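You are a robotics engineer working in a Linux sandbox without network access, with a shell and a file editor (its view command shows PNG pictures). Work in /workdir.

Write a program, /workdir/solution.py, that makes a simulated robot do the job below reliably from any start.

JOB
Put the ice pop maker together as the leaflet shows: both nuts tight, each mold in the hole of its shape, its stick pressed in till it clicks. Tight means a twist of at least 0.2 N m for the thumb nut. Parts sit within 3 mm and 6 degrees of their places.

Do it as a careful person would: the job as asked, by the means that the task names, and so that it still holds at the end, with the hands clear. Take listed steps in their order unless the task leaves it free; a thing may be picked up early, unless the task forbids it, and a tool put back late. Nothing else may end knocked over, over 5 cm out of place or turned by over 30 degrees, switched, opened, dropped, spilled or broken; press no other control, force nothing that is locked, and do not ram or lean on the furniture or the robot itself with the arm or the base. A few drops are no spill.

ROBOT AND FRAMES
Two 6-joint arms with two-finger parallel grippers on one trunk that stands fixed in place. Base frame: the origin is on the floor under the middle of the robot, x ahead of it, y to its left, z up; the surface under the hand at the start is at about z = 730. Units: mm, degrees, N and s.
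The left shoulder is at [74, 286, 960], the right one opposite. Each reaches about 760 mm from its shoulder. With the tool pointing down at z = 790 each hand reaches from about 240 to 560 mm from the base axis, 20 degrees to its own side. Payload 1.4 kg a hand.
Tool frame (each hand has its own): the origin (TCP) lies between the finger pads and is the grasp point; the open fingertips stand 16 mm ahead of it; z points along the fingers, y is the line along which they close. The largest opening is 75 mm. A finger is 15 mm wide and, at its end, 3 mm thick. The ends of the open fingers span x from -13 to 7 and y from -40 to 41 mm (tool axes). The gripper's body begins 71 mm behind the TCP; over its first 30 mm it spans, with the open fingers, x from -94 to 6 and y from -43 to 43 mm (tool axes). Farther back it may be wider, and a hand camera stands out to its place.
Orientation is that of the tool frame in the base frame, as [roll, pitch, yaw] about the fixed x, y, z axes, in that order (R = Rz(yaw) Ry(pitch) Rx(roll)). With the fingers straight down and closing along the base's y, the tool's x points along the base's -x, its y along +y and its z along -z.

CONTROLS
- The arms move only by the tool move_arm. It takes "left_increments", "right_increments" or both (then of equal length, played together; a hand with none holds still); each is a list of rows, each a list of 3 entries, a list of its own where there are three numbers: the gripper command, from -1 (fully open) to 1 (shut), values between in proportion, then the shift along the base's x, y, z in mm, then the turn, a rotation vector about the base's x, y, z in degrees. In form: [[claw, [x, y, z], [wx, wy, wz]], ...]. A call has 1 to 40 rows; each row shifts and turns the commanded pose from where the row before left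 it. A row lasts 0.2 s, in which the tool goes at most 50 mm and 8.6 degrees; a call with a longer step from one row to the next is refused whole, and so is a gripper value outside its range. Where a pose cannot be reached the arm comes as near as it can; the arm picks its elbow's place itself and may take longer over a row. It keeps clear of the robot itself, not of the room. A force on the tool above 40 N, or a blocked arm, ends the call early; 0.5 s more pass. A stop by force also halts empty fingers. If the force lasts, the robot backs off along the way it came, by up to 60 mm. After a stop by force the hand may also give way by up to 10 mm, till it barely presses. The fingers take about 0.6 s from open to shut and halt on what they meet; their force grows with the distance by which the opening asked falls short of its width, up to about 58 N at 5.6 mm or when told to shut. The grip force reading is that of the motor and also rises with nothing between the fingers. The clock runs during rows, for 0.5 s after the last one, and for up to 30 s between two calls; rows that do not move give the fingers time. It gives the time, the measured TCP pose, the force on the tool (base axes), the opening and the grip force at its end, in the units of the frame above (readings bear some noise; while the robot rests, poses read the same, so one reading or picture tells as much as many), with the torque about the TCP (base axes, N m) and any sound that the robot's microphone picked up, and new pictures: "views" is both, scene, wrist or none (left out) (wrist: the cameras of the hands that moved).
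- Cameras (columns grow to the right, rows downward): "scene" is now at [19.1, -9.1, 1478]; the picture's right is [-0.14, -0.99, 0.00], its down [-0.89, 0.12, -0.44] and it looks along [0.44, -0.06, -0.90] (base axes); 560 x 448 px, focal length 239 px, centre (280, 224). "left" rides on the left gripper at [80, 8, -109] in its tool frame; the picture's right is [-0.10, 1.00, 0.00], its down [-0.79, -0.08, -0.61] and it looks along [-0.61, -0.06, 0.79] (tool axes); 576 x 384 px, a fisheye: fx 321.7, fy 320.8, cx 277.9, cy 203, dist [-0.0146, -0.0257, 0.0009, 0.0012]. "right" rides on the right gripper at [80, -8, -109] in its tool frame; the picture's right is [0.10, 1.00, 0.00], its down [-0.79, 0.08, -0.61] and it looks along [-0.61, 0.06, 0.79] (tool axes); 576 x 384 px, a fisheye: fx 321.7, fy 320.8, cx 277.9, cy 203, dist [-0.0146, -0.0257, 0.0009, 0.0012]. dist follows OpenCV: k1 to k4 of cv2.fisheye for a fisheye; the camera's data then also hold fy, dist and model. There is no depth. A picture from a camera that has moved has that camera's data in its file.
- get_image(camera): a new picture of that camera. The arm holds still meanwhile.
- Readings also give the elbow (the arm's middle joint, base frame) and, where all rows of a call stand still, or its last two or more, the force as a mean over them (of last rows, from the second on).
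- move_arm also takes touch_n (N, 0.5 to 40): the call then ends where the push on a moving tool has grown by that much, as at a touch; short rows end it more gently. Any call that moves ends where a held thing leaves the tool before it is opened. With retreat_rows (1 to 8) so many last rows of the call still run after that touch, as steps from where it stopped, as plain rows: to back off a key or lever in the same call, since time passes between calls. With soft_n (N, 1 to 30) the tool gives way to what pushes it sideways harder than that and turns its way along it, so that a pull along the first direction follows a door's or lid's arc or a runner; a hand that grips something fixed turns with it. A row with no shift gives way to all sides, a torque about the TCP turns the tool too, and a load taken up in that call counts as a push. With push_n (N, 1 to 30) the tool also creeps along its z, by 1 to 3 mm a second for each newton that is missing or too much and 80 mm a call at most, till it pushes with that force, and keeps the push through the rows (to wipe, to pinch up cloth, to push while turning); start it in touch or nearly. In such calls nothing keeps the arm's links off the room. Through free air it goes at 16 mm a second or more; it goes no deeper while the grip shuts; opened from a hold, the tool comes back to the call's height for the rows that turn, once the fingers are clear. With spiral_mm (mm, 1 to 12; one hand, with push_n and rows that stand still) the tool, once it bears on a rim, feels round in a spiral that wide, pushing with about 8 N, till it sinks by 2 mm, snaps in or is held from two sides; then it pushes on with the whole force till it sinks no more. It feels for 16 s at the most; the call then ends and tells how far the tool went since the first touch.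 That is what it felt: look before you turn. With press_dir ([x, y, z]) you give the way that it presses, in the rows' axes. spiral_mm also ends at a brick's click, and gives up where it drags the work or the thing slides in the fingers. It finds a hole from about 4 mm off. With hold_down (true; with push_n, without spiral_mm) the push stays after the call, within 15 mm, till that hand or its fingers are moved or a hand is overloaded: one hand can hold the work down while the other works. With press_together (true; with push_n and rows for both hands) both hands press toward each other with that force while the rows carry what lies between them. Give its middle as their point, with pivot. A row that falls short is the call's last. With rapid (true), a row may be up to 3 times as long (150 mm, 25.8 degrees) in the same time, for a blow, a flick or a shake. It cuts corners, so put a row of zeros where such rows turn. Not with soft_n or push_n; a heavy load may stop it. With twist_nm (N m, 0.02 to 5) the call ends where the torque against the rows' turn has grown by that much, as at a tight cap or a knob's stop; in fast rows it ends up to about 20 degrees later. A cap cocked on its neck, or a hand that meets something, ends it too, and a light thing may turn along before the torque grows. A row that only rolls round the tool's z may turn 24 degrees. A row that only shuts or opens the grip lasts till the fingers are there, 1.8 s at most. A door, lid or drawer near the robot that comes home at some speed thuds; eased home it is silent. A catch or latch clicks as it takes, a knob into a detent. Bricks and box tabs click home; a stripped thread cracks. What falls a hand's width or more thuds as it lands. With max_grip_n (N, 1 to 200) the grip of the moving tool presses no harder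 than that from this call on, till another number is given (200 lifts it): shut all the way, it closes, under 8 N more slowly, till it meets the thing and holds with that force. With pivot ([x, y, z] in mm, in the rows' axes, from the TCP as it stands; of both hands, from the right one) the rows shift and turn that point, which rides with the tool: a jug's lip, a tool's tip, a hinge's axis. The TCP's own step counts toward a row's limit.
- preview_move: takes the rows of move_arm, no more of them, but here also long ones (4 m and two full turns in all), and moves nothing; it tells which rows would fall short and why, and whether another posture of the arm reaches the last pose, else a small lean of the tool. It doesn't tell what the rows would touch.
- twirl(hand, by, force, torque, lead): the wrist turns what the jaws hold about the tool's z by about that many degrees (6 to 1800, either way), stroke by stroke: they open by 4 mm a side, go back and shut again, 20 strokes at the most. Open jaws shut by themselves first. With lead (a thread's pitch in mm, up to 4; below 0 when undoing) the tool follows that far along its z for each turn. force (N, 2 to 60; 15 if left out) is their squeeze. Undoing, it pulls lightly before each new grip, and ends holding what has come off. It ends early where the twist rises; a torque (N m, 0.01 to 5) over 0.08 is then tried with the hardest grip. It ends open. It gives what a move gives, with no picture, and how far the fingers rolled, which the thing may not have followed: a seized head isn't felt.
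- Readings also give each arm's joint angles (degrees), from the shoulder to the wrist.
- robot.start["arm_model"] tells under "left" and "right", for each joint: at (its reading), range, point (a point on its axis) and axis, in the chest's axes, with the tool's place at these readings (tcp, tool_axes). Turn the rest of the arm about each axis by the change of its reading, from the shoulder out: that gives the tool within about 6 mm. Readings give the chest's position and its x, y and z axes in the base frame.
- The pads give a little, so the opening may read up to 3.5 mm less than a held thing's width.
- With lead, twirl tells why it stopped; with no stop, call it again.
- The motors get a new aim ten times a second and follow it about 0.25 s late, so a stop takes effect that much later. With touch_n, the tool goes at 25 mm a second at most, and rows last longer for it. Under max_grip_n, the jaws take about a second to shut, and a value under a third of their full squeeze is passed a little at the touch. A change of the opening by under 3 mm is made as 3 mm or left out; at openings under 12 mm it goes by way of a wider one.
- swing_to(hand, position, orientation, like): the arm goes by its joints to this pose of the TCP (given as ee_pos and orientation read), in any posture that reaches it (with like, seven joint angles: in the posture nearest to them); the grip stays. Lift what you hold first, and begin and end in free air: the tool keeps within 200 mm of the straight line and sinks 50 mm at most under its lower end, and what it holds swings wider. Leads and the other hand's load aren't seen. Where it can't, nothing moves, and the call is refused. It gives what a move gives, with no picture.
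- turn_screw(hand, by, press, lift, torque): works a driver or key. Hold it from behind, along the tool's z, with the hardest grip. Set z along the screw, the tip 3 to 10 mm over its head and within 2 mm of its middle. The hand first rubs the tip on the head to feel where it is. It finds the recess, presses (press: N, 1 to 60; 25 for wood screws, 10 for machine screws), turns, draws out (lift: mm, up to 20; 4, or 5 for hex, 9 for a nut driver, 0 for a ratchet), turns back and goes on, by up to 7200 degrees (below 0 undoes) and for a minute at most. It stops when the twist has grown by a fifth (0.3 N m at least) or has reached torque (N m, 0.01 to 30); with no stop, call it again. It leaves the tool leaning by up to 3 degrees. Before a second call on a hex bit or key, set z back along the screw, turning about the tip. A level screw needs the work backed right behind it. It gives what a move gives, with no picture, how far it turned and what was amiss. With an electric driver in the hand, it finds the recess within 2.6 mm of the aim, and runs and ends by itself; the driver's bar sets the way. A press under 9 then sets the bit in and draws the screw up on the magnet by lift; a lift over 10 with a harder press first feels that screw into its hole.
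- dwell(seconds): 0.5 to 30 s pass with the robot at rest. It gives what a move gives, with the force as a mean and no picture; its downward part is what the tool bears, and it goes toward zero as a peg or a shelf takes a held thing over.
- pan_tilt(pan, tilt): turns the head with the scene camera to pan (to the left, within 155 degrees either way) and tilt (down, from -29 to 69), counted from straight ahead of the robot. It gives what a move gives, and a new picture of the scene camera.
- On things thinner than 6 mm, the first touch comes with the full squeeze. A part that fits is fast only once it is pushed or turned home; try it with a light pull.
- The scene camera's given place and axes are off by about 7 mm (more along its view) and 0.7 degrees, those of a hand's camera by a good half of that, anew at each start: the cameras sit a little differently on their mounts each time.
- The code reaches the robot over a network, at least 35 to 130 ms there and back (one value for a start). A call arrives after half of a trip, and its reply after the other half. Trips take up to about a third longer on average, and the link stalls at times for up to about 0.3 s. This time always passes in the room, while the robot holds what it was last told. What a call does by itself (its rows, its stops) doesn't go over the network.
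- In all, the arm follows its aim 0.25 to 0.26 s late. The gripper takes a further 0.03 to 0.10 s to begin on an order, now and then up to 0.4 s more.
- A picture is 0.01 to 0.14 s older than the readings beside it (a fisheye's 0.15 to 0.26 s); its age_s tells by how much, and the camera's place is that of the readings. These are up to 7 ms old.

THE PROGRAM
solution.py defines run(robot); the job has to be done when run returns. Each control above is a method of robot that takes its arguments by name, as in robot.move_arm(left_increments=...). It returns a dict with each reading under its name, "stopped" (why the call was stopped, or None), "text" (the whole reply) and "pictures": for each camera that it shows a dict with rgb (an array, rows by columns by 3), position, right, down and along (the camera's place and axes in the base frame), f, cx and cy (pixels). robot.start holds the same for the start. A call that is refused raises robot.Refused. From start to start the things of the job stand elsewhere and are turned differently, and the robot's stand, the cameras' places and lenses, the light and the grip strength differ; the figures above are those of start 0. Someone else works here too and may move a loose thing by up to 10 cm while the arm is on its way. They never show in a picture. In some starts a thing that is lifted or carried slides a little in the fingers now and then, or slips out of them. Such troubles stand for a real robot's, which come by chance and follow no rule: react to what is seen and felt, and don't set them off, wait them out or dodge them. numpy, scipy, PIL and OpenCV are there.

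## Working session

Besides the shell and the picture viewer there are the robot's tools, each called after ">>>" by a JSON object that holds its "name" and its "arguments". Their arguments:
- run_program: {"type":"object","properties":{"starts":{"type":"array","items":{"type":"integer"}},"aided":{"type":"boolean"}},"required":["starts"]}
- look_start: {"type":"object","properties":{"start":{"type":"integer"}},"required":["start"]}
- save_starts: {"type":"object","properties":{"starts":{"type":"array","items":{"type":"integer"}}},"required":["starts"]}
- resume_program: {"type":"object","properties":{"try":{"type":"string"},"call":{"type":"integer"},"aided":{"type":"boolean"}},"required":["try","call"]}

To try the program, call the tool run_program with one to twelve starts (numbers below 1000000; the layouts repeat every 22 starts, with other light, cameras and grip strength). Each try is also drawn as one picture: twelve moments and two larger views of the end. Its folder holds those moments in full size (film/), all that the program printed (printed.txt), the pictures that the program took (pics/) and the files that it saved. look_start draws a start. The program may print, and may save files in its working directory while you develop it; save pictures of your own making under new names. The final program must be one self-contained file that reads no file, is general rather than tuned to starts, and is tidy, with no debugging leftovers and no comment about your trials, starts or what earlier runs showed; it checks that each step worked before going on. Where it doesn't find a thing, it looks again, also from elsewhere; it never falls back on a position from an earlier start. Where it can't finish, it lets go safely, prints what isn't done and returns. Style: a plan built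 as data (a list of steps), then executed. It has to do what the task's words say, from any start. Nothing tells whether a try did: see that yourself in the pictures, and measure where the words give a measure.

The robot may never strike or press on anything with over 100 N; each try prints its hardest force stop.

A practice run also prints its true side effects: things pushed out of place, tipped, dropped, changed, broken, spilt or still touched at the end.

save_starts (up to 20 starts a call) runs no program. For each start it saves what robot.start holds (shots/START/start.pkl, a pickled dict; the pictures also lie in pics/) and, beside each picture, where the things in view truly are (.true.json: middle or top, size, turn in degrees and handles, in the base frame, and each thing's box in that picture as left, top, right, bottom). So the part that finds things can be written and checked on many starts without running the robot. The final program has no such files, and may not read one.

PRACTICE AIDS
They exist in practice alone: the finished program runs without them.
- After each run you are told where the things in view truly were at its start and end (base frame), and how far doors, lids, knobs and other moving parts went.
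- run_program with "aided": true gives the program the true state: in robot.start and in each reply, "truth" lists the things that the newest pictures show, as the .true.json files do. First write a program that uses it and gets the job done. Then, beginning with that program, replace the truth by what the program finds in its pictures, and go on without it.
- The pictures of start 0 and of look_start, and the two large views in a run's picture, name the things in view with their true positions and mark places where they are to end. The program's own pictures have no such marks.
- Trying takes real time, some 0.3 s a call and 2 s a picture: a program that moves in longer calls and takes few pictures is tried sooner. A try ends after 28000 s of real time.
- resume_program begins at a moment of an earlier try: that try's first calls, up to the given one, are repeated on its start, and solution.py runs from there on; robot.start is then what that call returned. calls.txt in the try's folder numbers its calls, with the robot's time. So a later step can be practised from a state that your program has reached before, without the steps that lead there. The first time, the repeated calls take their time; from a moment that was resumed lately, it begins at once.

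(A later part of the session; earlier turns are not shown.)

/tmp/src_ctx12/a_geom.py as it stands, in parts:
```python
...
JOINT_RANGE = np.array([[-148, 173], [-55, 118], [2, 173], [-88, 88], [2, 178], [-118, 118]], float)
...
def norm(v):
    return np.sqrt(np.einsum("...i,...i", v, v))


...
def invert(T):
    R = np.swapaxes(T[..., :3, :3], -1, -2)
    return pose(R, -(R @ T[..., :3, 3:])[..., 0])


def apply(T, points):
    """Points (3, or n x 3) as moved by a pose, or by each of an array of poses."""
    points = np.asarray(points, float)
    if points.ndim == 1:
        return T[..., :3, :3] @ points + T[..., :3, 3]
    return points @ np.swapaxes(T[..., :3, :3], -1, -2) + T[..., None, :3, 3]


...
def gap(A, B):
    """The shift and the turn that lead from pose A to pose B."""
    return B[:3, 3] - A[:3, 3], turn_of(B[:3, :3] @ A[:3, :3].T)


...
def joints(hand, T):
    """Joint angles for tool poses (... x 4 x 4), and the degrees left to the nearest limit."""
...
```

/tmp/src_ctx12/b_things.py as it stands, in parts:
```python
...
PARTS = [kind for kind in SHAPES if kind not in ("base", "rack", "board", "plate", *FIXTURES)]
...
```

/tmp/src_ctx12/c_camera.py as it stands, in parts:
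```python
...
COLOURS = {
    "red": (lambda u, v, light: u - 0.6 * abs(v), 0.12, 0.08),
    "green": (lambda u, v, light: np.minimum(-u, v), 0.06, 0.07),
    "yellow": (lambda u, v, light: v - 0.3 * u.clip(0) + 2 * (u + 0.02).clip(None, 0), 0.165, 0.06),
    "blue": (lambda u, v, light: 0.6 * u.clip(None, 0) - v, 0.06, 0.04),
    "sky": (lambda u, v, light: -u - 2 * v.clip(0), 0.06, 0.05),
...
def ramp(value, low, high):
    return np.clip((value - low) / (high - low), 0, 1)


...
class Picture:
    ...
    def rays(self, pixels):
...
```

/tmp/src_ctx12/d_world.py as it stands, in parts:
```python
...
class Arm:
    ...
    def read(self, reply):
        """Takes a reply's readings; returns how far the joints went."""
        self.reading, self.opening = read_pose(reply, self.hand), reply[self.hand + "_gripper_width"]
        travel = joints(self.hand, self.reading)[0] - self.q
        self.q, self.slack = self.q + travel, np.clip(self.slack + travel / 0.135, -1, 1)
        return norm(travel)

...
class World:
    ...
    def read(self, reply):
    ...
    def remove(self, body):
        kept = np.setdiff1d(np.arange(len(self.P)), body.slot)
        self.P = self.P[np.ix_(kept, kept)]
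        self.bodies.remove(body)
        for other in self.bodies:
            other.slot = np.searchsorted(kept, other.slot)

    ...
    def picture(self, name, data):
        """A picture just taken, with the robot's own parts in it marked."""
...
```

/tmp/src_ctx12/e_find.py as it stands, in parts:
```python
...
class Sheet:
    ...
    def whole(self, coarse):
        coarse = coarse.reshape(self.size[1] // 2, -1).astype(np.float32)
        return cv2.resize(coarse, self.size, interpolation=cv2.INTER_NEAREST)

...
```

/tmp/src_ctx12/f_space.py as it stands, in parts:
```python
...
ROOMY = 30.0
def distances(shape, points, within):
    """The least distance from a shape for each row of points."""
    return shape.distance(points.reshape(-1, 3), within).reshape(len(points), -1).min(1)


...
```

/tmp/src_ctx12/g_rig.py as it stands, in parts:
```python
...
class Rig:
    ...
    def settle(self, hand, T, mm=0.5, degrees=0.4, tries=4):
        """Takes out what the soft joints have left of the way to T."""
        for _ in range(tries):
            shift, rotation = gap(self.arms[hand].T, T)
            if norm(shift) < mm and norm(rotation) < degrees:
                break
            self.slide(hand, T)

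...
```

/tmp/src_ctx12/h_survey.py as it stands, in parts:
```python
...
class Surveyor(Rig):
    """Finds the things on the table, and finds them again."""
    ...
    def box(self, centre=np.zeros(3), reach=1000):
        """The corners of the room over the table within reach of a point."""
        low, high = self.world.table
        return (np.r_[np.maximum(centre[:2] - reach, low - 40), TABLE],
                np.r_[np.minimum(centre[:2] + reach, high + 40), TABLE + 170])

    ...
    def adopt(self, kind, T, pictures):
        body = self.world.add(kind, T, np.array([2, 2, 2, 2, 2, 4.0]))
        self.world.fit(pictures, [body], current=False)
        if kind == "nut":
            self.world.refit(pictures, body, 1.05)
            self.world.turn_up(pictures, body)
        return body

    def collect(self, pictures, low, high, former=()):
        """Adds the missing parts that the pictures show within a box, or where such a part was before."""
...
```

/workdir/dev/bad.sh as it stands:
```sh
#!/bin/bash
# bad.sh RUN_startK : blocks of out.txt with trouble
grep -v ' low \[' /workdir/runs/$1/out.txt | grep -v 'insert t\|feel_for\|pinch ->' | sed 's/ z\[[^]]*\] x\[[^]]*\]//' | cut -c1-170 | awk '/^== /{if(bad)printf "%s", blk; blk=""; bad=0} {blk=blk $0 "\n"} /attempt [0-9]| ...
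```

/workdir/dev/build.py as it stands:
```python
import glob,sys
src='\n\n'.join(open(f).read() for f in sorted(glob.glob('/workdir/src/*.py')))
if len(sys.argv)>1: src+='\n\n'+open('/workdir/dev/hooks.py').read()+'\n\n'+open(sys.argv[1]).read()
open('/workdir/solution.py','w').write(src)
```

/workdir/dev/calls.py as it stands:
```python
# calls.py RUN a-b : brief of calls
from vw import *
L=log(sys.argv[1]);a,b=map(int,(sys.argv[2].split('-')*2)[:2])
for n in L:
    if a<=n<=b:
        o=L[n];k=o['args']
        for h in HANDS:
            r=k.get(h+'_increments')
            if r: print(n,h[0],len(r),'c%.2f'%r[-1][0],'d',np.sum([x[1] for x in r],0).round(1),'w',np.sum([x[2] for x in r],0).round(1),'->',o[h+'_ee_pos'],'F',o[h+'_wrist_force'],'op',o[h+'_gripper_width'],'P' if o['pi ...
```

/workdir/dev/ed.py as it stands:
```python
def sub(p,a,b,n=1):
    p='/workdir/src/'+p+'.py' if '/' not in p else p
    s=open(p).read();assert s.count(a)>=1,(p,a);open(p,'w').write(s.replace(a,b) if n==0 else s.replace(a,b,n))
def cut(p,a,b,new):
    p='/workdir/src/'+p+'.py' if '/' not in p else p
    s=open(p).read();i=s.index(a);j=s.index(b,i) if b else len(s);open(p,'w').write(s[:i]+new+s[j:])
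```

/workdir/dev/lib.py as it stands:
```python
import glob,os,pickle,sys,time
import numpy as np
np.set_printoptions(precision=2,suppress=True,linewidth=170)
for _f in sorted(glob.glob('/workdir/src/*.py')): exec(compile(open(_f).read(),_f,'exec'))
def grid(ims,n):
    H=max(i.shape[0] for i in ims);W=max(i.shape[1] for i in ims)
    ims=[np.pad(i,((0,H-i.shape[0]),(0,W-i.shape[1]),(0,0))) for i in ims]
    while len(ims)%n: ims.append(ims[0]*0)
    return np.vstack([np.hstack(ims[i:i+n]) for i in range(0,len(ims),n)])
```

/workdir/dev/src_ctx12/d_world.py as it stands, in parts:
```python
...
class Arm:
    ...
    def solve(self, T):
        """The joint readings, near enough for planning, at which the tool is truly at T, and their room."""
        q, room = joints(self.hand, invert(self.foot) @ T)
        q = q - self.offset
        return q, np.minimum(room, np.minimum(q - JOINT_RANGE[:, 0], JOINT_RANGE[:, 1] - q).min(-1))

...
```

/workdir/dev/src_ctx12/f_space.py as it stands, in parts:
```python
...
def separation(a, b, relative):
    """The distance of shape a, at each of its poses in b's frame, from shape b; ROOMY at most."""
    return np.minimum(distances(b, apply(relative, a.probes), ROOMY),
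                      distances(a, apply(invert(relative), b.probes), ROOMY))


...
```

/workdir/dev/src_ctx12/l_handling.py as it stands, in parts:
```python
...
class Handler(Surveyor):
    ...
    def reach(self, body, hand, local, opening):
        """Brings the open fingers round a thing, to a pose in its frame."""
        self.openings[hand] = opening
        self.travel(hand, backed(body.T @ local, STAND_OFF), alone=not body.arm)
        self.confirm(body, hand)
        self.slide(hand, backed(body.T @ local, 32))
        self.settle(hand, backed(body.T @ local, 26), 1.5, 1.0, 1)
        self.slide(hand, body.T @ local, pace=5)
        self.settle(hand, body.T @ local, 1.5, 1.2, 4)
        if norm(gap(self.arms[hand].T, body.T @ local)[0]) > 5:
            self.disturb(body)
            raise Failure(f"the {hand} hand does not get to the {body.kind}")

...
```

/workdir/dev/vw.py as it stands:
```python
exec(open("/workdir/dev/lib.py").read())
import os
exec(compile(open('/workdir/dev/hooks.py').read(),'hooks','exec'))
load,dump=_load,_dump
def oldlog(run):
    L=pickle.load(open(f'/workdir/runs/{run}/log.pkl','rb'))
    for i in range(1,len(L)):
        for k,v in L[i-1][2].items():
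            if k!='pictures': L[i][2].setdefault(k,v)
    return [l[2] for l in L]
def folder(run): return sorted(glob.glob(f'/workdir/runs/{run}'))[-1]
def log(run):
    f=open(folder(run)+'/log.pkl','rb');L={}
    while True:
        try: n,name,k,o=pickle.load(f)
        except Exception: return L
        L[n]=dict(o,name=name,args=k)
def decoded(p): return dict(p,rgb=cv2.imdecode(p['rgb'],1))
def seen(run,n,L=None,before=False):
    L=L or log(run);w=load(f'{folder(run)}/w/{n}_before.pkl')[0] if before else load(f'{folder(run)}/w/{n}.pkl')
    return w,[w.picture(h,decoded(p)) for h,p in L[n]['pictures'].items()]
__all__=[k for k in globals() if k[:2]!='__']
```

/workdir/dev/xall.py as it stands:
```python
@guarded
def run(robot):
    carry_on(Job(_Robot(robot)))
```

```bash
cd /workdir/dev; export OMP_NUM_THREADS=1 OPENBLAS_NUM_THREADS=1; cat > /tmp/e.py <<'EOF'
from ed import *
sub('d_world','''        q = q - self.offset
        return q, np.minimum(room, np.minimum(q - JOINT_RANGE[:, 0], JOINT_RANGE[:, 1] - q).min(-1))''','''        q, room = q - self.offset, np.minimum(room, joints(self.hand, T)[1] + 3)
        return q, np.minimum(room, np.minimum(q - JOINT_RANGE[:, 0], JOINT_RANGE[:, 1] - q).min(-1))''')
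EOF
PYTHONPATH=. python3 /tmp/e.py; ./bad.sh 037_start69; grep -A14 "near flat stick #1" ../runs/037_start69/out.txt | cut -c1-170; grep -v "low \[" ../runs/037_start41/out.txt | sed -n '/far flat stick #0/,/near round stick/p' | cut -c1-150
```

```text
== [1088] t=2037.0 cpu=269 plug near flat stick #0
  [1088] pinch flat stick at [ 540. -345.  800.] right w11 z82 t15 c1.0 exit [ 0.  0. 70.]
plug near flat stick, attempt 1: the right hand does not get to the flat stick
  [1098] find_again flat stick [ 539.8 -345.5  799.6] sup 0.82/69
== [1108] t=2078.0 cpu=271 plug near flat stick #1
  [1108] pinch flat stick at [ 540. -346.  799.] right w11 z82 t15 c1.3 exit [ 0.  0. 70.]
  [1118] pinch -> opening 11.2
  [1123] take -> sup 0.81/64 off plan [ 0.3 -0.6  1.   0.1 -0.5  0.1]
  [1123] insert t15
  [1156] drive -> flat stick depth 36 force 16 clicked False
  [1172] heard: snap [[-3.9, -0.7, 25.6]]
  [1173] drive -> flat stick depth 13 force 26 clicked True
  [1173] insert -> [ 0.9 -0.3  0.1]
  [1177] set_in -> [0.4 0.9 0.8] sup 0.83/57
== [1177] t=2168.3 cpu=273 put back rack #0
== [1177] t=2168.3 cpu=273 inspect #0
== [1188] t=2202.0 cpu=275 end
left [] fails 1 t 2202.0
== [700] t=1431.7 cpu=212 plug far flat stick #0
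  [700] pinch flat stick at [ 564. -223.  800.] right w21 z98 t46 c1.3 exit [ 0.  0. 70.]
  [709] pinch -> opening 21.2
  [714] take -> sup 0.82/120 off plan [-0.1 -1.8 -0.1  0.7 -0.3 -0.2]
  [714] insert t44
  [742] stopped: stopped in row 5 (right hand): the arm was blocked; the commanded pose is now the measured one
  [743] drive -> flat stick depth 37 force 14 clicked False
  [753] stopped: stopped in row 5 (right hand): the arm was blocked; the commanded pose is now the measured one
  [754] drive -> flat stick depth 37 force 14 clicked False
  [754] insert -> [ 2.2 26.3  0.5]
  [758] set_in -> [ 1.8 27.7  3.5] sup 0.84/98
  [758] pressing -> left t18 w27.0
  [786] heard: snap [[2.7, -0.1, 21.5]]
  [787] drive -> flat stick depth 42 force 22 clicked True
  [789] press_home -> [1.1 1.1 2.8]
== [789] t=1577.2 cpu=224 plug near round stick #0
```

```bash
cd /workdir/dev; export OMP_NUM_THREADS=1 OPENBLAS_NUM_THREADS=1; python3 calls.py 037_start69 1088-1100;python3 calls.py 037_start69 1108-1118; python3 - <<'EOF'
from vw import *
L=log('037_start69')
for n in range(1089,1099): print(n,L[n]['right_joint angles'])
EOF
```

```text
1088 r 1 c0.28 d [0. 0. 0.] w [0. 0. 0.] -> [369.6, -44.6, 918.2] F [0.3, 1.0, -0.5] op 26.9 P  
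1089 r 20 c0.09 d [ 174.3 -297.5  -26.7] w [  3.9   5.2 -79.1] -> [544.0, -339.4, 891.9] F [4.5, 0.5, 0.9] op 34.0   
1090 r 1 c0.09 d [0. 0. 0.] w [0. 0. 0.] -> [543.9, -339.3, 891.7] F [2.9, 0.9, 1.3] op 34.0 P  
1091 r 3 c0.09 d [  4.7 -10.6 -19.5] w [ 0.4 -2.2 -2.4] -> [548.5, -350.2, 873.8] F [2.2, -0.8, 0.4] op 34.0   
1092 r 2 c0.09 d [ -2.2  -1.4 -11.5] w [-0.   1.2  0.3] -> [546.7, -351.5, 867.8] F [1.1, 0.1, 0.5] op 34.0   
1093 r 8 c0.09 d [ -1.6  -7.4 -29.3] w [-0.4  0.7  0.4] -> [546.7, -359.3, 837.9] F [0.6, 0.5, 0.3] op 34.0   
1094 r 2 c0.09 d [1.8 3.1 5.7] w [ 0.2 -0.8 -0. ] -> [546.9, -358.3, 837.6] F [-0.8, 0.4, 0.2] op 34.0   
1095 r 2 c0.09 d [-0.4  2.8  3.1] w [ 0.1 -0.1 -0.1] -> [545.4, -356.3, 839.1] F [0.3, -1.1, 0.5] op 34.0   
1096 r 2 c0.09 d [0.4 0.7 0.9] w [ 0.1 -0.1 -0.1] -> [544.8, -354.6, 839.4] F [0.9, -0.4, -0.9] op 34.0   
1097 r 2 c0.09 d [ 0.6 -4.2  0.6] w [ 0.1 -0.2  0.2] -> [546.8, -357.4, 842.5] F [1.5, 0.2, 0.6] op 34.0   
1098 r 10 c0.09 d [ 3.  18.  53.1] w [ 0.  -0.7  0.5] -> [550.6, -342.2, 898.1] F [-1.2, 0.8, -1.5] op 34.0   
1099 l 2 c-1.00 d [0. 0. 0.] w [0. 0. 0.] -> [184.4, 500.2, 1060.4] F [-0.1, 0.2, 0.0] op 75.1   
1100 r 17 c0.09 d [-363.6 -159.7  166.7] w [ 1.4  5.2 37.8] -> [188.6, -500.2, 1065.6] F [1.0, -0.3, 1.5] op 34.0   
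1108 r 1 c-1.00 d [0. 0. 0.] w [0. 0. 0.] -> [478.0, -206.6, 947.0] F [-0.3, 0.2, -0.5] op 74.8 P  
1109 r 8 c0.09 d [  66.7 -135.7  -55.4] w [ -4.4   1.2 -36.8] -> [546.0, -338.8, 896.5] F [-3.9, -0.3, -1.2] op 33.7   
1110 r 1 c0.09 d [0. 0. 0.] w [0. 0. 0.] -> [546.1, -338.8, 896.6] F [-2.3, 0.8, -0.1] op 33.7 P  
1111 r 4 c0.09 d [  2.7 -11.5 -22. ] w [-0.9 -1.9 -2. ] -> [546.9, -350.7, 870.0] F [6.6, 0.5, 0.4] op 33.7   
1112 r 2 c0.09 d [ 0.6 -0.6 -2.3] w [ 0.1 -0.1  0.3] -> [548.1, -351.9, 869.6] F [0.6, 0.7, 0.2] op 33.7   
1113 r 8 c0.09 d [ -1.9  -6.  -33.1] w [0.4 0.9 0.3] -> [546.3, -359.7, 840.5] F [-0.1, -0.4, -0.3] op 33.7   
1114 r 2 c0.09 d [0.  5.8 1.2] w [0.2 0.1 0.3] -> [546.8, -357.0, 840.2] F [-0.6, 1.4, 0.7] op 33.7   
1115 r 2 c0.09 d [-0.2  1.6  1.7] w [-0. -0.  0.] -> [546.4, -354.6, 840.1] F [-0.6, 0.3, -0.2] op 33.7   
1116 r 2 c0.09 d [-0.2 -4.7  1.1] w [-0.  -0.1 -0.5] -> [546.2, -356.8, 840.4] F [-0.5, -0.2, 0.1] op 33.7   
1117 r 2 c0.09 d [-0.3 -1.6  0.6] w [-0.  -0.  -0.4] -> [545.9, -357.7, 840.5] F [0.5, -0.2, -0.2] op 33.7   
1118 r 2 c1.00 d [0. 0. 0.] w [0. 0. 0.] -> [545.5, -358.0, 840.2] F [0.8, -0.8, 0.6] op 11.2   
1089 [-4.1, 49.4, 0.0, 53.1, 74.3, 106.4, 88.5]
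1090 [-4.1, 49.4, 0.0, 53.1, 74.3, 106.4, 88.5]
1091 [-5.5, 48.0, 0.0, 59.8, 66.7, 105.9, 89.8]
1092 [-5.7, 48.3, 0.0, 60.6, 66.1, 105.7, 89.6]
1093 [-6.5, 50.4, 0.0, 63.7, 61.2, 106.1, 88.3]
1094 [-6.4, 50.2, 0.0, 64.1, 60.8, 106.0, 88.3]
1095 [-6.2, 49.8, 0.0, 64.4, 61.1, 106.0, 88.5]
1096 [-6.0, 49.8, 0.0, 64.4, 61.4, 106.0, 89.1]
1097 [-6.3, 49.5, 0.0, 64.4, 60.9, 106.0, 88.5]
1098 [-4.5, 48.1, 0.0, 54.2, 72.2, 106.0, 89.8]
```

```bash
cd /workdir/dev; export OMP_NUM_THREADS=1 OPENBLAS_NUM_THREADS=1; cat > /tmp/e.py <<'EOF'
from ed import *
sub('l_handling','''        self.settle(hand, body.T @ local, 1.5, 1.2, 4)
''','''        self.settle(hand, body.T @ local, 1.5, 1.2, 4)
        if norm(gap(self.arms[hand].reading, self.aims[hand])[0]) < 10:
            self.settle(hand, body.T @ local, 3, 3, 2)
''')
EOF
PYTHONPATH=. python3 /tmp/e.py; python3 build.py /workdir/dev/xall.py
cat > t92.py <<'EOF'
# replay the survey of a logged run, for memory
from vw import *
import resource
L=log(sys.argv[1]);L={n:L[n] for n in range(45)}
print('log',resource.getrusage(0).ru_maxrss//1024)
ns=[n for n in L if L[n]['pictures'] and n and os.path.exists(f'{folder(sys.argv[1])}/w/{n}.pkl')][:14]
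w=load(f'{folder(sys.argv[1])}/w/{ns[-1]}.pkl');pics=[]
for n in ns:
    w.read(L[n]);pics+=[w.picture(h,decoded(p)) for h,p in L[n]['pictures'].items()]
for b in [b for b in w.bodies if b.kind in PARTS]: w.remove(b)
j=object.__new__(Job);j.world=w;t=time.time();Surveyor.adopt.__call__;j.robot=type('R',(),dict(n=0))
j.collect(pics,*j.box());print(len(pics),time.time()-t,resource.getrusage(0).ru_maxrss//1024)
EOF
python3 t92.py 037_start69 | tail -3 & (python3 - <<'EOF'
import sys,resource;sys.argv=['dry.py','3']
exec(open('dry.py').read());print('rss',resource.getrusage(0).ru_maxrss//1024)
EOF
); wait
```

```text
layout 3
  [0] adopt -> flat stick [ 539.8 -345.3  799.5] z[-0.01 -0.01  1.  ] x[-0.01  1.    0.01] sup 0.79/513
  [0] adopt -> flat stick [ 541.7 -277.1  755.6] z[ 0.15 -0.97 -0.21] x[0.99 0.15 0.01] sup 0.64/274
14 35.60225820541382 418
  LEFT [] cpu 173 sim 869
rss 761
```

```bash
cd /workdir; cat src/c_camera.py src/e_find.py; sed -n 1,147p src/b_shapes.py
```

```text
# ------------------------------------------------------------------ pictures and edges

# For each colour: a feature that is high on it (u and v are red less green and green less blue,
# as shares of their sum), the least value that it has on the thing, and its least drop at the outline.
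COLOURS = {
    "red": (lambda u, v, light: u - 0.6 * abs(v), 0.12, 0.08),
    "green": (lambda u, v, light: np.minimum(-u, v), 0.06, 0.07),
    "yellow": (lambda u, v, light: v - 0.3 * u.clip(0) + 2 * (u + 0.02).clip(None, 0), 0.165, 0.06),
    "blue": (lambda u, v, light: 0.6 * u.clip(None, 0) - v, 0.06, 0.04),
    "sky": (lambda u, v, light: -u - 2 * v.clip(0), 0.06, 0.05),
    "white": (lambda u, v, light: 0.3 * np.minimum(light, 0.35) - abs(u) - 0.4 * abs(v), 0.048, 0.022),
    "wood": (lambda u, v, light: v - 0.5 * abs(u) + 0.04 * light, 0.068, 0.03),
    "dark": (lambda u, v, light: -0.4 * light - abs(u) - abs(v), -0.26, 0.06),
}
FAR = 1e5


def feature(colour, rgb):
    red, green, blue = np.moveaxis(rgb, -1, 0)
    total = red + green + blue + 12
    return COLOURS[colour][0]((red - green) / total, (green - blue) / total, total / 777)


def ramp(value, low, high):
    return np.clip((value - low) / (high - low), 0, 1)


def sample(image, pixels, how=cv2.INTER_LINEAR):
    """The image's values at an array of pixels (rows x columns x 2)."""
    return cv2.remap(image, pixels.astype(np.float32), None, how, borderMode=cv2.BORDER_REPLICATE)


class Picture:
    """A picture with its lens; T is the camera's pose."""

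    def __init__(self, name, data):
        self.name, self.rgb = name, data["rgb"].astype(np.float32)
        self.focal = np.array([data["f"], data.get("fy", data["f"])])
        self.middle = np.array([data["cx"], data["cy"]])
        self.lens = data.get("dist")
        self.size = np.array(self.rgb.shape[1::-1])
        R = Rotation.from_matrix(np.c_[data["right"], data["down"], data["along"]]).as_matrix()
        self.told = self.T = pose(R, data["position"])
        self.cover = np.full(self.rgb.shape[:2], FAR, np.float32)

    def bent(self, a):
        k, square = self.lens, a * a
        return a * (1 + square * (k[0] + square * (k[1] + square * (k[2] + square * k[3]))))

    def pixels(self, points):
        p = (points - self.T[:3, 3]) @ self.T[:3, :3]
        if self.lens is None:
            return p[..., :2] / np.maximum(p[..., 2:], 1) * self.focal + self.middle
        off = np.hypot(p[..., 0], p[..., 1]) + 1e-9
        scale = self.bent(np.minimum(np.arctan2(off, p[..., 2]), 1.5)) / off
        return p[..., :2] * scale[..., None] * self.focal + self.middle

    def rays(self, pixels):
        flat = (pixels - self.middle) / self.focal
        if self.lens is None:
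            return unit(np.c_[flat, np.ones(len(flat))]) @ self.T[:3, :3].T
        a = off = norm(flat) + 1e-9
        for _ in range(8):
            a = a + off - self.bent(a)
        return np.c_[flat * (np.sin(a) / off)[:, None], np.cos(a)] @ self.T[:3, :3].T

    def at_height(self, pixels, z):
        rays = self.rays(pixels)
        return self.T[:3, 3] + rays * ((z - self.T[2, 3]) / np.minimum(rays[:, 2], -1e-3))[:, None]

    def hide(self, clouds, margin):
        """Notes that convex pieces of the robot, each a cloud of points, hide what lies behind them."""
        for cloud in clouds:
            cloud = cloud[unit(cloud - self.T[:3, 3]) @ self.T[:3, 2] > 0.1]
            if len(cloud) > 2:
                outline = cv2.convexHull(self.pixels(cloud).clip(-2000, 2000).round().astype(np.int32))
                mask = cv2.fillConvexPoly(np.zeros(self.cover.shape, np.uint8), outline, 1)
                mask = cv2.polylines(mask, [outline], True, 1, 2 * margin) > 0
                self.cover[mask] = np.minimum(self.cover[mask], norm(cloud - self.T[:3, 3]).min())

    def shows(self, pixels, distances):
        """Whether what lies that far off at these pixels is in the picture and not behind the robot."""
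        inside = ((pixels > 4) & (pixels < self.size - 5)).all(-1)
        if self.lens is not None:
            inside &= norm((pixels - self.middle) / self.focal) < 0.98
        whole = np.clip(pixels + 0.5, 0, self.size - 1).astype(int)
        return inside & (self.cover[whole[..., 1], whole[..., 0]] > distances)


def depth_of(shape, T, eye, rays):
    """How far rays from the eye go before they meet a shape at pose T."""
    depth = np.full(len(rays), np.inf)
    to_centre = apply(T, shape.centre) - eye
    near = to_centre @ to_centre - (rays @ to_centre) ** 2 < (shape.radius + 1) ** 2
    if near.any():
        depth[near] = shape.depth(apply(invert(T), eye), rays[near] @ T[:3, :3])
    return depth


class Edges:
    """The edges of a shape that a picture should show: outlines, and borders of lit top faces."""

    def __init__(self, picture, shape, T, others):
        self.picture, self.shape = picture, shape
        eye = picture.T[:3, 3]
        to_eye = apply(invert(T), eye) - shape.points
        front_a, front_b = (to_eye * shape.faces_a).sum(1) > 0, (to_eye * shape.faces_b).sum(1) > 0
        up_a, up_b = shape.faces_a @ T[2, :3], shape.faces_b @ T[2, :3]
        outline = front_a != front_b
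        lit = (np.maximum(up_a * front_a, up_b * front_b) > 0.8) & (abs(up_a - up_b) > 0.6)
        i = np.flatnonzero(outline | lit)
        points = apply(T, shape.points[i])
        shown = picture.shows(picture.pixels(points), norm(points - eye))
        i, points = i[shown], points[shown]
        distance, rays = norm(points - eye), unit(points - eye)
        darker = (shape.faces_a[i] - shape.faces_b[i]) * np.sign(up_b - up_a)[i, None]
        away = np.where(outline[i, None], shape.faces_a[i] + shape.faces_b[i], darker) @ T[:3, :3].T
        across = np.cross(rays, shape.tangents[i] @ T[:3, :3].T)
        spacing = norm(across) * shape.shares[i] * shape.step * picture.focal[0] / distance
        across = unit(across) * np.sign((across * away).sum(1))[:, None]
        outer = unit(rays + across * 2.5 / picture.focal[0])
        seen = depth_of(shape, T, eye, rays) > distance - 1.5
        behind = depth_of(shape, T, eye, outer)
        alike = np.isfinite(behind)
        for other, T_other in others:
            j = np.flatnonzero(seen)
            both = depth_of(other, T_other, eye, np.vstack([rays[j], outer[j]])).reshape(2, -1)
            seen[j] = (both[0] > distance[j] - 1.5) & (both[1] > distance[j] - 8)
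            alike[j] = np.where(both[1] < behind[j], other.colour == shape.colour, alike[j])
            behind[j] = np.minimum(behind[j], both[1])
        by_colour = outline[i] & ~alike
        self.index, self.by_colour = i, by_colour
        self.across, self.weights = across @ T[:3, :3], np.minimum(spacing / 4, 1.0)
        self.keep(seen & (by_colour | lit[i]))

    def keep(self, which):
        self.index, self.by_colour = self.index[which], self.by_colour[which]
        self.across, self.weights = self.across[which], self.weights[which]

    def search(self, T, covariance, limit):
        """Looks across each edge for steps of the right kind, as far as the pose is in doubt."""
        picture, shape = self.picture, self.shape
        points = apply(T, shape.points[self.index])
        pixels = picture.pixels(points)
        slopes = np.stack([picture.pixels(points + 0.01 * axis) - pixels for axis in (X, Y, Z)], 2) / 0.01
        along = unit((slopes @ (shape.tangents[self.index] @ T[:3, :3].T)[..., None])[..., 0])
        normal = along[:, ::-1] * (1, -1)
        normal *= np.sign((normal * (slopes @ (self.across @ T[:3, :3].T)[..., None])[..., 0]).sum(1))[:, None]
        slopes = (normal[..., None] * slopes).sum(1)
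        J = self.jacobian = np.c_[slopes, np.cross(points - apply(T, shape.centre), slopes) * RAD, self.by_colour]
        self.reach = math.ceil(np.clip(2.2 * np.sqrt(np.percentile((J @ covariance * J).sum(1), 90)), 3, limit))
        offsets = np.arange(-self.reach - 2.5, self.reach + 2.6, 0.5)
        line = pixels[:, None] + normal[:, None] * offsets[:, None]
        rgb = sum(sample(picture.rgb, line + along[:, None] * aside, cv2.INTER_CUBIC) for aside in (-1.2, 0, 1.2)) / 3
        rgb = rgb.clip(0)
        step = rgb[:, 5:-3] - rgb[:, 3:-5]
        strength = np.where(self.by_colour[:, None], norm(step), -step.sum(2) / math.sqrt(3))
        value, (least, drop) = feature(shape.colour, rgb), COLOURS[shape.colour][1:]
        inside, outside = value[:, 1:-9], value[:, 9:-1]
        gate = np.where(self.by_colour[:, None], ramp(inside - outside, drop / 2, drop), 1.0)
        gate *= ramp(np.maximum(inside, value[:, 3:-7]), least - drop / 2, least)
        gate *= picture.shows(line[:, 5:-5], norm(points - picture.T[:3, 3])[:, None])
        before, peak, after = strength[:, :-2], strength[:, 1:-1], strength[:, 2:]
        top = (peak > before) & (peak >= after)
        self.found = offsets[5:-5] + top * 0.25 * (before - after) / np.minimum(before - 2 * peak + after, -1e-6)
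        self.trust = top * gate * ramp(peak, 3, 12) * (1 + peak / 30)
        best = np.argsort(-self.trust, axis=1)[:, :6]
        self.found, self.trust = np.take_along_axis(self.found, best, 1), np.take_along_axis(self.trust, best, 1)

    def match(self, expected, spread):
        """Where each edge most likely lies, given where it is expected, and its weight."""
        odds = self.trust * np.exp(-0.5 * ((self.found - expected[:, None]) / spread) ** 2)
        total = odds.sum(1) + 1e-9
        return (odds * self.found).sum(1) / total, self.weights * total / (total + 0.25)
# ------------------------------------------------------------------ finding things

CHANCE = np.random.default_rng(0)
VIVID = ("red", "green", "yellow", "blue")
LEANS = {"stick": (0, 104, 116), "mold": (0, 83, 180), "stand": (0, 90), "nut": (0, 90), "plate": (0,)}


def family(kind):
    return kind.split()[-1]


def spun(T, changes, about):
    """Poses that are shifted and turned in the base's axes, each about a point of its own frame."""
    R = Rotation.from_rotvec(changes[:, 3:], degrees=True).as_matrix() @ T[..., :3, :3]
    return pose(R, apply(T, about) + changes[:, :3] - R @ about)


class Sheet:
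    """A picture, and what the known things explain of it."""

    def __init__(self, picture, table):
        self.picture = picture
        height, width = picture.cover.shape
        pixels = np.mgrid[0:width:2, 0:height:2].T.reshape(-1, 2) + 0.5
        self.rays, self.size = picture.rays(pixels), (width, height)
        self.depth, self.owner = np.full(len(pixels), FAR), np.full(len(pixels), "", object)
        self.open = picture.shows(np.mgrid[0:width, 0:height].T, 0)
        ground = picture.at_height(pixels, TABLE)
        self.off_table = self.whole(((ground[:, :2] < table[0]) | (ground[:, :2] > table[1])).any(1))
        self.pixel_area = self.whole(norm(ground - picture.T[:3, 3]) / picture.focal[0]) ** 2
        smooth = cv2.GaussianBlur(picture.rgb, (0, 0), 0.7)
        above = {colour: feature(colour, smooth) - least for colour, (_, least, _) in COLOURS.items()}
        if picture.name == "scene":
            brown = (self.off_table == 0) & self.open & (smooth[..., 0] > 1.3 * smooth[..., 2])
            above["wood"] -= np.median(above["wood"][brown]) + 0.022 if brown.any() else 0
        self.looks = {colour: ramp(above[colour], -drop / 3, drop / 3).astype(np.float32)
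                      for colour, (_, _, drop) in COLOURS.items()}
        self.looks["sky"] *= 1 - self.looks["blue"]
        self.looks["wood"] *= 1 - np.maximum(self.looks["yellow"], self.looks["green"])

    def whole(self, coarse):
        coarse = coarse.reshape(self.size[1] // 2, -1).astype(np.float32)
        return cv2.resize(coarse, self.size, interpolation=cv2.INTER_NEAREST)

    def paint(self, shape, T):
        depth = depth_of(shape, T, self.picture.T[:3, 3], self.rays)
        self.owner[depth < self.depth] = shape.colour
        self.depth = np.minimum(self.depth, depth)

    def tune(self, kind):
        """Rates each pixel for a thing of that kind: +1 if it calls for one, -1 if it rules one out."""
        colour = SHAPES[kind].colour
        hiding = VIVID + ("white",) * (colour == "wood")
        unexplained = {each: self.looks[each] * (1 - cv2.dilate(self.whole(self.owner == each), np.ones((5, 5))))
                       for each in (colour, *hiding)}
        other = np.max([unexplained[each] * (each != colour) for each in unexplained], 0)
        if kind == "stand":
            patches = cv2.connectedComponents((unexplained[colour] * self.open > 0.3).astype(np.uint8))[1]
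            areas = np.bincount(patches.ravel(), (self.pixel_area * (1 + 20 * self.off_table)).ravel())
            unexplained[colour] *= areas[patches] < 20000
        elif colour == "white":
            unexplained[colour] *= 1 - self.off_table * (self.whole(self.owner == "") > 0)
        self.rating = (unexplained[colour] - (1 - self.looks[colour]) * (1 - other)) * self.open
        self.layers = np.dstack([self.rating, np.minimum(self.whole(self.depth) + 5, self.picture.cover)])

    def rate(self, points):
        """The rating at points (rows x columns x 3), zero where they are hidden."""
        layers = sample(self.layers, self.picture.pixels(points).clip(-9, 999))
        return layers[..., 0] * (layers[..., 1] > norm(points - self.picture.T[:3, 3].astype(points.dtype)))


class Finder:
    """Looks in pictures for poses at which a thing covers the pixels of its colour that nothing else explains."""

    def __init__(self, world, pictures, without=()):
        self.world, self.pictures = world, pictures
        self.sheets = [Sheet(picture, world.table) for picture in pictures]
        for body in world.bodies:
            if body not in without:
                self.paint(body)

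    def paint(self, body):
        for sheet in self.sheets:
            sheet.paint(body.shape, body.T)

    def tune(self, kind):
        for sheet in self.sheets:
            sheet.tune(kind)

    def score(self, shape, poses, count=120):
        """For each pose, the area that speaks for it less that against it, and all of the area that speaks."""
        skin, normals, area = shape.skin(count)
        poses = poses.astype(np.float32)
        points = skin.astype(np.float32) @ poses[:, :3, :3].transpose(0, 2, 1) + poses[:, None, :3, 3]
        centres = apply(poses, shape.centre)
        total, speaking = np.zeros((2, len(poses)))
        for sheet in self.sheets:
            to_eye = sheet.picture.T[:3, 3] - centres
            i = np.flatnonzero(unit(to_eye) @ sheet.picture.T[:3, 2] < -0.4)
            if len(i):
                facing = ((unit(to_eye[i])[:, None] @ poses[i, :3, :3])[:, 0] @ normals.T).clip(0)
                rating = sheet.rate(points[i]) * facing
                weight = area * np.minimum(sheet.picture.focal[0] / norm(to_eye[i]), 1) ** 2
                total[i] += weight * rating.sum(1)
                speaking[i] += weight * abs(rating).sum(1)
        sunk = np.maximum(TABLE - 3 - points[..., 2].min(1), 0)
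        return total - sunk * speaking / 20, speaking

    def climb(self, shape, poses, spread, count=120, tumble=True):
        """The best pose near any of the given ones, by random steps that grow finer."""
        scores = self.score(shape, poses, count)[0]
        for kept, tries, rounds, scale in ((150, 1, 7, 1.0), (40, 3, 8, 0.7), (10, 10, 8, 0.4), (2, 40, 6, 0.2)):
            best = np.argsort(-scores)[:kept]
            poses, scores = poses[best], scores[best]
            for _ in range(rounds):
                trial = np.repeat(poses, tries, 0)
                steps = CHANCE.normal(size=(len(trial), 6)) * spread * scale * CHANCE.uniform(0.2, 1, (len(trial), 1))
                trial = spun(trial, steps, shape.centre)
                if tumble:
                    rolls = CHANCE.uniform(0, 180, len(trial)) * (CHANCE.random(len(trial)) < 0.3)
                    trial = trial @ pose(rot(Z, rolls))
                rated = self.score(shape, trial, count)[0].reshape(-1, tries)
                pick = rated.argmax(1) + tries * np.arange(len(poses))
                better = rated.max(1) > scores
                poses[better], scores[better] = trial[pick[better]], rated.max(1)[better]
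        T = poses[scores.argmax()]
        total, speaking = self.score(shape, T[None], count)
        return T, total[0], total[0] / max(speaking[0], 1)

    def level(self, kind, around, reach, turns=15):
        """A thing that lies level, within reach of the given pose."""
        self.tune(kind)
        changes = CHANCE.uniform(-1, 1, (1500, 6)) * np.r_[np.broadcast_to(reach, 2), 0, 0, 0, turns]
        shape = SHAPES[kind]
        return self.climb(shape, spun(around, changes, shape.centre), LEVEL * (20, 20, 0, 0, 0, 4), 300, False)

    def spots(self, low, high, count, tried):
        """Points in a box, away from those tried, at which the pictures agree on an unexplained thing."""
        spots = [np.zeros((0, 3))]
        for sheet in self.sheets:
            pixels = np.argwhere(sheet.rating > 0.6)[:, ::-1]
            if len(pixels):
                pixels = pixels[CHANCE.integers(len(pixels), size=30000 // len(self.sheets))]
                spots.append(sheet.picture.at_height(pixels, CHANCE.uniform(low[2], high[2], len(pixels))))
        spots = np.vstack(spots)
        spots = spots[((spots > low) & (spots < high)).all(1)]
        for point in tried:
            spots = spots[norm(spots - point) > 40]
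        if len(spots) < 10:
            return None
        votes = np.array([sheet.rate(spots[None])[0] for sheet in self.sheets])
        votes = np.minimum(votes.clip(0).sum(0), 3) + 1.5 * votes.clip(None, 0).sum(0)
        odds = np.exp(3 * (votes - votes.max()))
        return spots[CHANCE.choice(len(spots), count, p=odds / odds.sum())]

    def judge(self, kind, T):
        """Fits a pose to the edges. Gives the pose, and a merit that is zero unless the thing is there."""
        trial = self.world.add(kind, T, np.array([2, 2, 2, 3, 3, 5.0]))
        self.world.fit(self.pictures, [trial], current=False)
        self.world.remove(trial)
        total, speaking = self.score(trial.shape, trial.T[None], 400)
        coloured = total[0] > max(0.45 * speaking[0], 100)
        support, evidence, share = (0.52, 80, -0.6) if kind == "stand" else (0.6, 150, 0.2)
        outlined = trial.support > support and trial.evidence > evidence and total[0] > share * speaking[0]
        new = all(norm(body.centre - trial.centre) > 12 for body in self.world.all(kind))
        there = new and trial.support > 0.45 and trial.evidence > 14 and (coloured or outlined)
        return trial.T, max(total[0], 100) * trial.support * there

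    def loose(self, kind, low, high, count=1500):
        """The best pose of a part within a box, standing or lying, and its merit."""
        shape, found, tried = SHAPES[kind], [(None, 0.0)], []
        rolls = {"round stick": (0, 45, 90, 135), "square stick": (0, 90), "plate": (0, 90)}.get(kind, (0,))
        for _ in range(3):
            spots = self.spots(low, high, count, tried)
            if spots is None or any(merit for _, merit in found):
                break
            for lean in LEANS[family(kind)]:
                R = rot(Z, CHANCE.uniform(0, 360, count)) @ rot(Y, lean) @ rot(Z, 90 * CHANCE.integers(2, size=count))
                skin = shape.skin(120)[0][CHANCE.integers(120, size=count)]
                poses = pose(R, spots - (R @ skin[..., None])[..., 0])
                T, _, share = self.climb(shape, poses, np.array([8, 8, 8, 5, 5, 18.0]))
                tried.append(apply(T, shape.centre))
                if share > 0.3:
                    found += [self.judge(kind, T @ pose(rot(Z, roll))) for roll in rolls]
        return max(found, key=lambda each: each[1])
# ------------------------------------------------------------------ shapes


def ring(length, width, radius, z, centre=(0, 0)):
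    """A level rectangle with rounded corners, anticlockwise."""
    radius = min(radius, length / 2, width / 2)
    count = 1 if radius == 0 else 8 if radius == length / 2 else 5
    arcs = []
    for k, (sx, sy) in enumerate(((1, 1), (-1, 1), (-1, -1), (1, -1))):
        a = (k + np.linspace(0, 1, count)) * math.pi / 2
        arcs.append(np.c_[sx * (length / 2 - radius) + radius * np.cos(a) + centre[0],
                          sy * (width / 2 - radius) + radius * np.sin(a) + centre[1], np.full(count, z)])
    points = np.vstack(arcs)
    return points[norm(points - np.roll(points, 1, 0)) > 1e-6]


def slab(length, width, low, high, radius=0, centre=(0, 0)):
    return np.vstack([ring(length, width, radius, low, centre), ring(length, width, radius, high, centre)])


def block(xs, ys, zs):
    return np.array(list(itertools.product(xs, ys, zs)), float)


def strew(a, b, step):
    """Points along the segment from a to b, and the share of a step that each stands for."""
    count = max(1, round(norm(b - a) / step))
    return a + (b - a) * ((np.arange(count) + 0.5) / count)[:, None], norm(b - a) / count / step


def scattered(points, count):
    """The indices of so many points that lie far from each other."""
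    chosen, apart = [], np.full(len(points), np.inf)
    for _ in range(count):
        chosen.append(apart.argmax())
        apart = np.minimum(apart, norm(points - points[chosen[-1]]))
    return chosen


class Solid:
    """A convex solid, given by its corners."""

    def __init__(self, corners):
        self.hull = ConvexHull(corners)
        self.corners = corners[self.hull.vertices]
        keep = np.unique(np.round(self.hull.equations / (1, 1, 1, 30), 3), axis=0, return_index=True)[1]
        self.normals, self.offsets = self.hull.equations[keep, :3], self.hull.equations[keep, 3]
        self.low, self.high = self.corners.min(0), self.corners.max(0)
        self.centre = (self.low + self.high) / 2
        self.radius = norm(self.corners - self.centre).max()

    def distance(self, points):
        return (points @ self.normals.T + self.offsets).max(-1)

    def skin(self, count):
        """Points spread evenly over the faces, and their normals."""
        triangles = self.hull.points[self.hull.simplices]
        sides = triangles[:, 1:] - triangles[:, :1]
        areas = np.cumsum(norm(np.cross(sides[:, 0], sides[:, 1])) / 2)
        face = np.searchsorted(areas, (np.arange(count) + 0.5) / count * areas[-1])
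        mix = np.arange(count)[:, None] * (0.754878, 0.569840) % 1
        mix = np.where(mix.sum(1, keepdims=True) > 1, 1 - mix, mix)
        return triangles[face, 0] + (mix[..., None] * sides[face]).sum(1), self.hull.equations[face, :3]

    def creases(self):
        hull = self.hull
        for face, (corners, neighbours) in enumerate(zip(hull.simplices, hull.neighbors)):
            for k, other in enumerate(neighbours):
                n1, n2 = hull.equations[face, :3], hull.equations[other, :3]
                if other > face and n1 @ n2 < 0.9995:
                    yield hull.points[corners[k - 1]], hull.points[corners[k - 2]], n1, n2


class Shape:
    """A union of convex solids. Rims outline pockets; holes go through the first solid."""

    def __init__(self, colour, solids, rims=(), holes=(), step=3.0, fitted=None):
        self.colour, self.step = colour, step
        self.solids = [Solid(corners) for corners in solids]
        self.corners = np.vstack([solid.corners for solid in self.solids])
        self.low, self.high = self.corners.min(0), self.corners.max(0)
        self.centre = (self.low + self.high) / 2
        self.radius = norm(self.corners - self.centre).max()
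        self.holes = [Solid(np.vstack([loop + 50 * Z, loop - 50 * Z])) for loop in holes]
        edges = [(k, *crease) for k, solid in enumerate(self.solids) for crease in solid.creases()]
        loops = [(loop, Z) for loop in (*rims, *holes)]
        loops += [(loop * (1, 1, 0) + self.solids[0].low * Z, -Z) for loop in holes]
        for loop, face in loops:
            edges += [(-1, a, b, face, unit(np.cross(Z, b - a))) for a, b in zip(loop, np.roll(loop, -1, 0))]
        rows = []
        for owner, a, b, n1, n2 in edges:
            points, share = strew(a, b, step)
            rows.append(np.c_[points, np.tile(np.r_[unit(b - a), n1, n2, share, owner], (len(points), 1))])
        rows = np.vstack(rows)
        for k, solid in enumerate(self.solids):
            rows = rows[(solid.distance(rows[:, :3]) > 0.05) | (rows[:, 13] == k) | (rows[:, 13] < 0)]
        self.outline = np.vstack([self.corners, rows[:, :3]])
        rows = rows[fitted(rows[:, :3])] if fitted else rows
        self.points, self.tangents, self.faces_a, self.faces_b = np.split(rows[:, :12], 4, axis=1)
        self.shares = rows[:, 12]

    @functools.lru_cache(maxsize=None)
    def skin(self, count):
        """Points spread evenly over the outside, their normals, and the area that each stands for."""
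        area = sum(solid.hull.area for solid in self.solids) / count / 12
        points, normals = map(np.vstack, zip(*(solid.skin(round(solid.hull.area / area)) for solid in self.solids)))
        outside = (self.distance(points + 0.2 * normals, 1) > 0) & (self.distance(points, 1) < 0.1)
        points, normals = points[outside], normals[outside]
        chosen = scattered(np.c_[points, 3 * normals], count)
        return points[chosen], normals[chosen], area * len(points) / count

    def probes(self):
        """The points of the edges by which nearness to other shapes is judged."""
        return self.outline[scattered(self.outline, 80 if self.radius < 110 else 220)]

    def depth(self, eye, rays, swell=-0.15):
        """How far unit rays from the eye go before they meet the shape."""
        depth = np.full(len(rays), np.inf)
        for k, solid in enumerate(self.solids):
            to_centre = solid.centre - eye
            i = np.flatnonzero(to_centre @ to_centre - (rays @ to_centre) ** 2 < (solid.radius + swell + 1) ** 2)
            if not len(i):
                continue
            slope = rays[i] @ solid.normals.T
            cut = (swell - solid.normals @ eye - solid.offsets) / np.where(abs(slope) < 1e-9, 1e-9, slope)
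            enter = np.where(slope < -1e-9, cut, 0).max(1).clip(0)
            leave = np.where(slope < -1e-9, np.inf, cut).min(1)
            hit = enter < leave
            i, enter, leave = i[hit], enter[hit], leave[hit]
            near, far = eye + rays[i] * enter[:, None], eye + rays[i] * leave[:, None]
            for hole in self.holes if k == 0 else ():
                enter[np.maximum(hole.distance(near), hole.distance(far)) < 0] = np.inf
            depth[i] = np.minimum(depth[i], enter)
        return depth

    def distance(self, points, within):
        """The distance of points from the shape, where that is less than within."""
        distance = np.full(len(points), float(within))
        for k, solid in enumerate(self.solids):
            i = np.flatnonzero(((points > solid.low - within) & (points < solid.high + within)).all(1))
            if len(i):
                own = solid.distance(points[i])
                for hole in self.holes if k == 0 else ():
                    own = np.maximum(own, -hole.distance(points[i]))
                distance[i] = np.minimum(distance[i], own)
        return distance
```

```bash
cd /workdir/dev; export OMP_NUM_THREADS=1 OPENBLAS_NUM_THREADS=1; cat > /tmp/e.py <<'EOF'
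from ed import *
sub('f_space','''    """The distance of shape a, at each of its poses in b's frame, from shape b; ROOMY at most."""
    return np.minimum(distances(b, apply(relative, a.probes), ROOMY),
                      distances(a, apply(invert(relative), b.probes), ROOMY))''','''    """The distance of shape a, at each of its poses in b's frame, from shape b; ROOMY at most."""
    return np.concatenate([np.minimum(distances(b, apply(batch, a.probes), ROOMY),
                                      distances(a, apply(invert(batch), b.probes), ROOMY))
                           for batch in np.array_split(relative, 1 + len(relative) // 300)])''')
sub('e_find','''        self.looks = {colour: ramp(above[colour], -drop / 3, drop / 3).astype(np.float32)
                      for colour, (_, _, drop) in COLOURS.items()}
        self.looks["sky"] *= 1 - self.looks["blue"]
        self.looks["wood"] *= 1 - np.maximum(self.looks["yellow"], self.looks["green"])
''','''        looks = {colour: ramp(above[colour], -drop / 3, drop / 3) for colour, (_, _, drop) in COLOURS.items()}
        looks["sky"] *= 1 - looks["blue"]
        looks["wood"] *= 1 - np.maximum(looks["yellow"], looks["green"])
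        self.looks = {colour: np.uint8(255 * share) for colour, share in looks.items()}
''')
sub('e_find','''        unexplained = {each: self.looks[each] * (1 - cv2.dilate(self.whole(self.owner == each), np.ones((5, 5))))
                       for each in (colour, *hiding)}
''','''        looks = {each: self.looks[each] / np.float32(255) for each in (colour, *hiding)}
        unexplained = {each: looks[each] * (1 - cv2.dilate(self.whole(self.owner == each), np.ones((5, 5))))
                       for each in looks}
''')
sub('e_find','''        self.rating = (unexplained[colour] - (1 - self.looks[colour]) * (1 - other)) * self.open
        self.layers = np.dstack([self.rating, np.minimum(self.whole(self.depth) + 5, self.picture.cover)])
''','''        rating = (unexplained[colour] - (1 - looks[colour]) * (1 - other)) * self.open
        self.layers = np.dstack([rating, np.minimum(self.whole(self.depth) + 5, self.picture.cover)])
''')
sub('e_find','sheet.rating > 0.6','sheet.layers[..., 0] > 0.6')
sub('e_find','self.rays, self.size = picture.rays(pixels), (width, height)','self.rays, self.size = picture.rays(pixels).astype(np.float32), (width, height)')
EOF
PYTHONPATH=. python3 /tmp/e.py; grep -n "\.rating" ../src/*.py; python3 build.py /workdir/dev/xall.py
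python3 t92.py 037_start69 | tail -3 & (python3 - <<'EOF'
import sys,resource;sys.argv=['dry.py','3']
exec(open('dry.py').read());print('rss',resource.getrusage(0).ru_maxrss//1024)
EOF
); wait
```

```text
layout 3
  [0] adopt -> flat stick [ 539.8 -345.3  799.5] z[-0.01 -0.01  1.  ] x[-0.01  1.    0.01] sup 0.79/513
  [0] adopt -> flat stick [ 541.7 -277.1  755.5] z[ 0.15 -0.97 -0.2 ] x[0.99 0.15 0.  ] sup 0.65/271
14 33.36043310165405 346
  LEFT [] cpu 175 sim 869
rss 183
```

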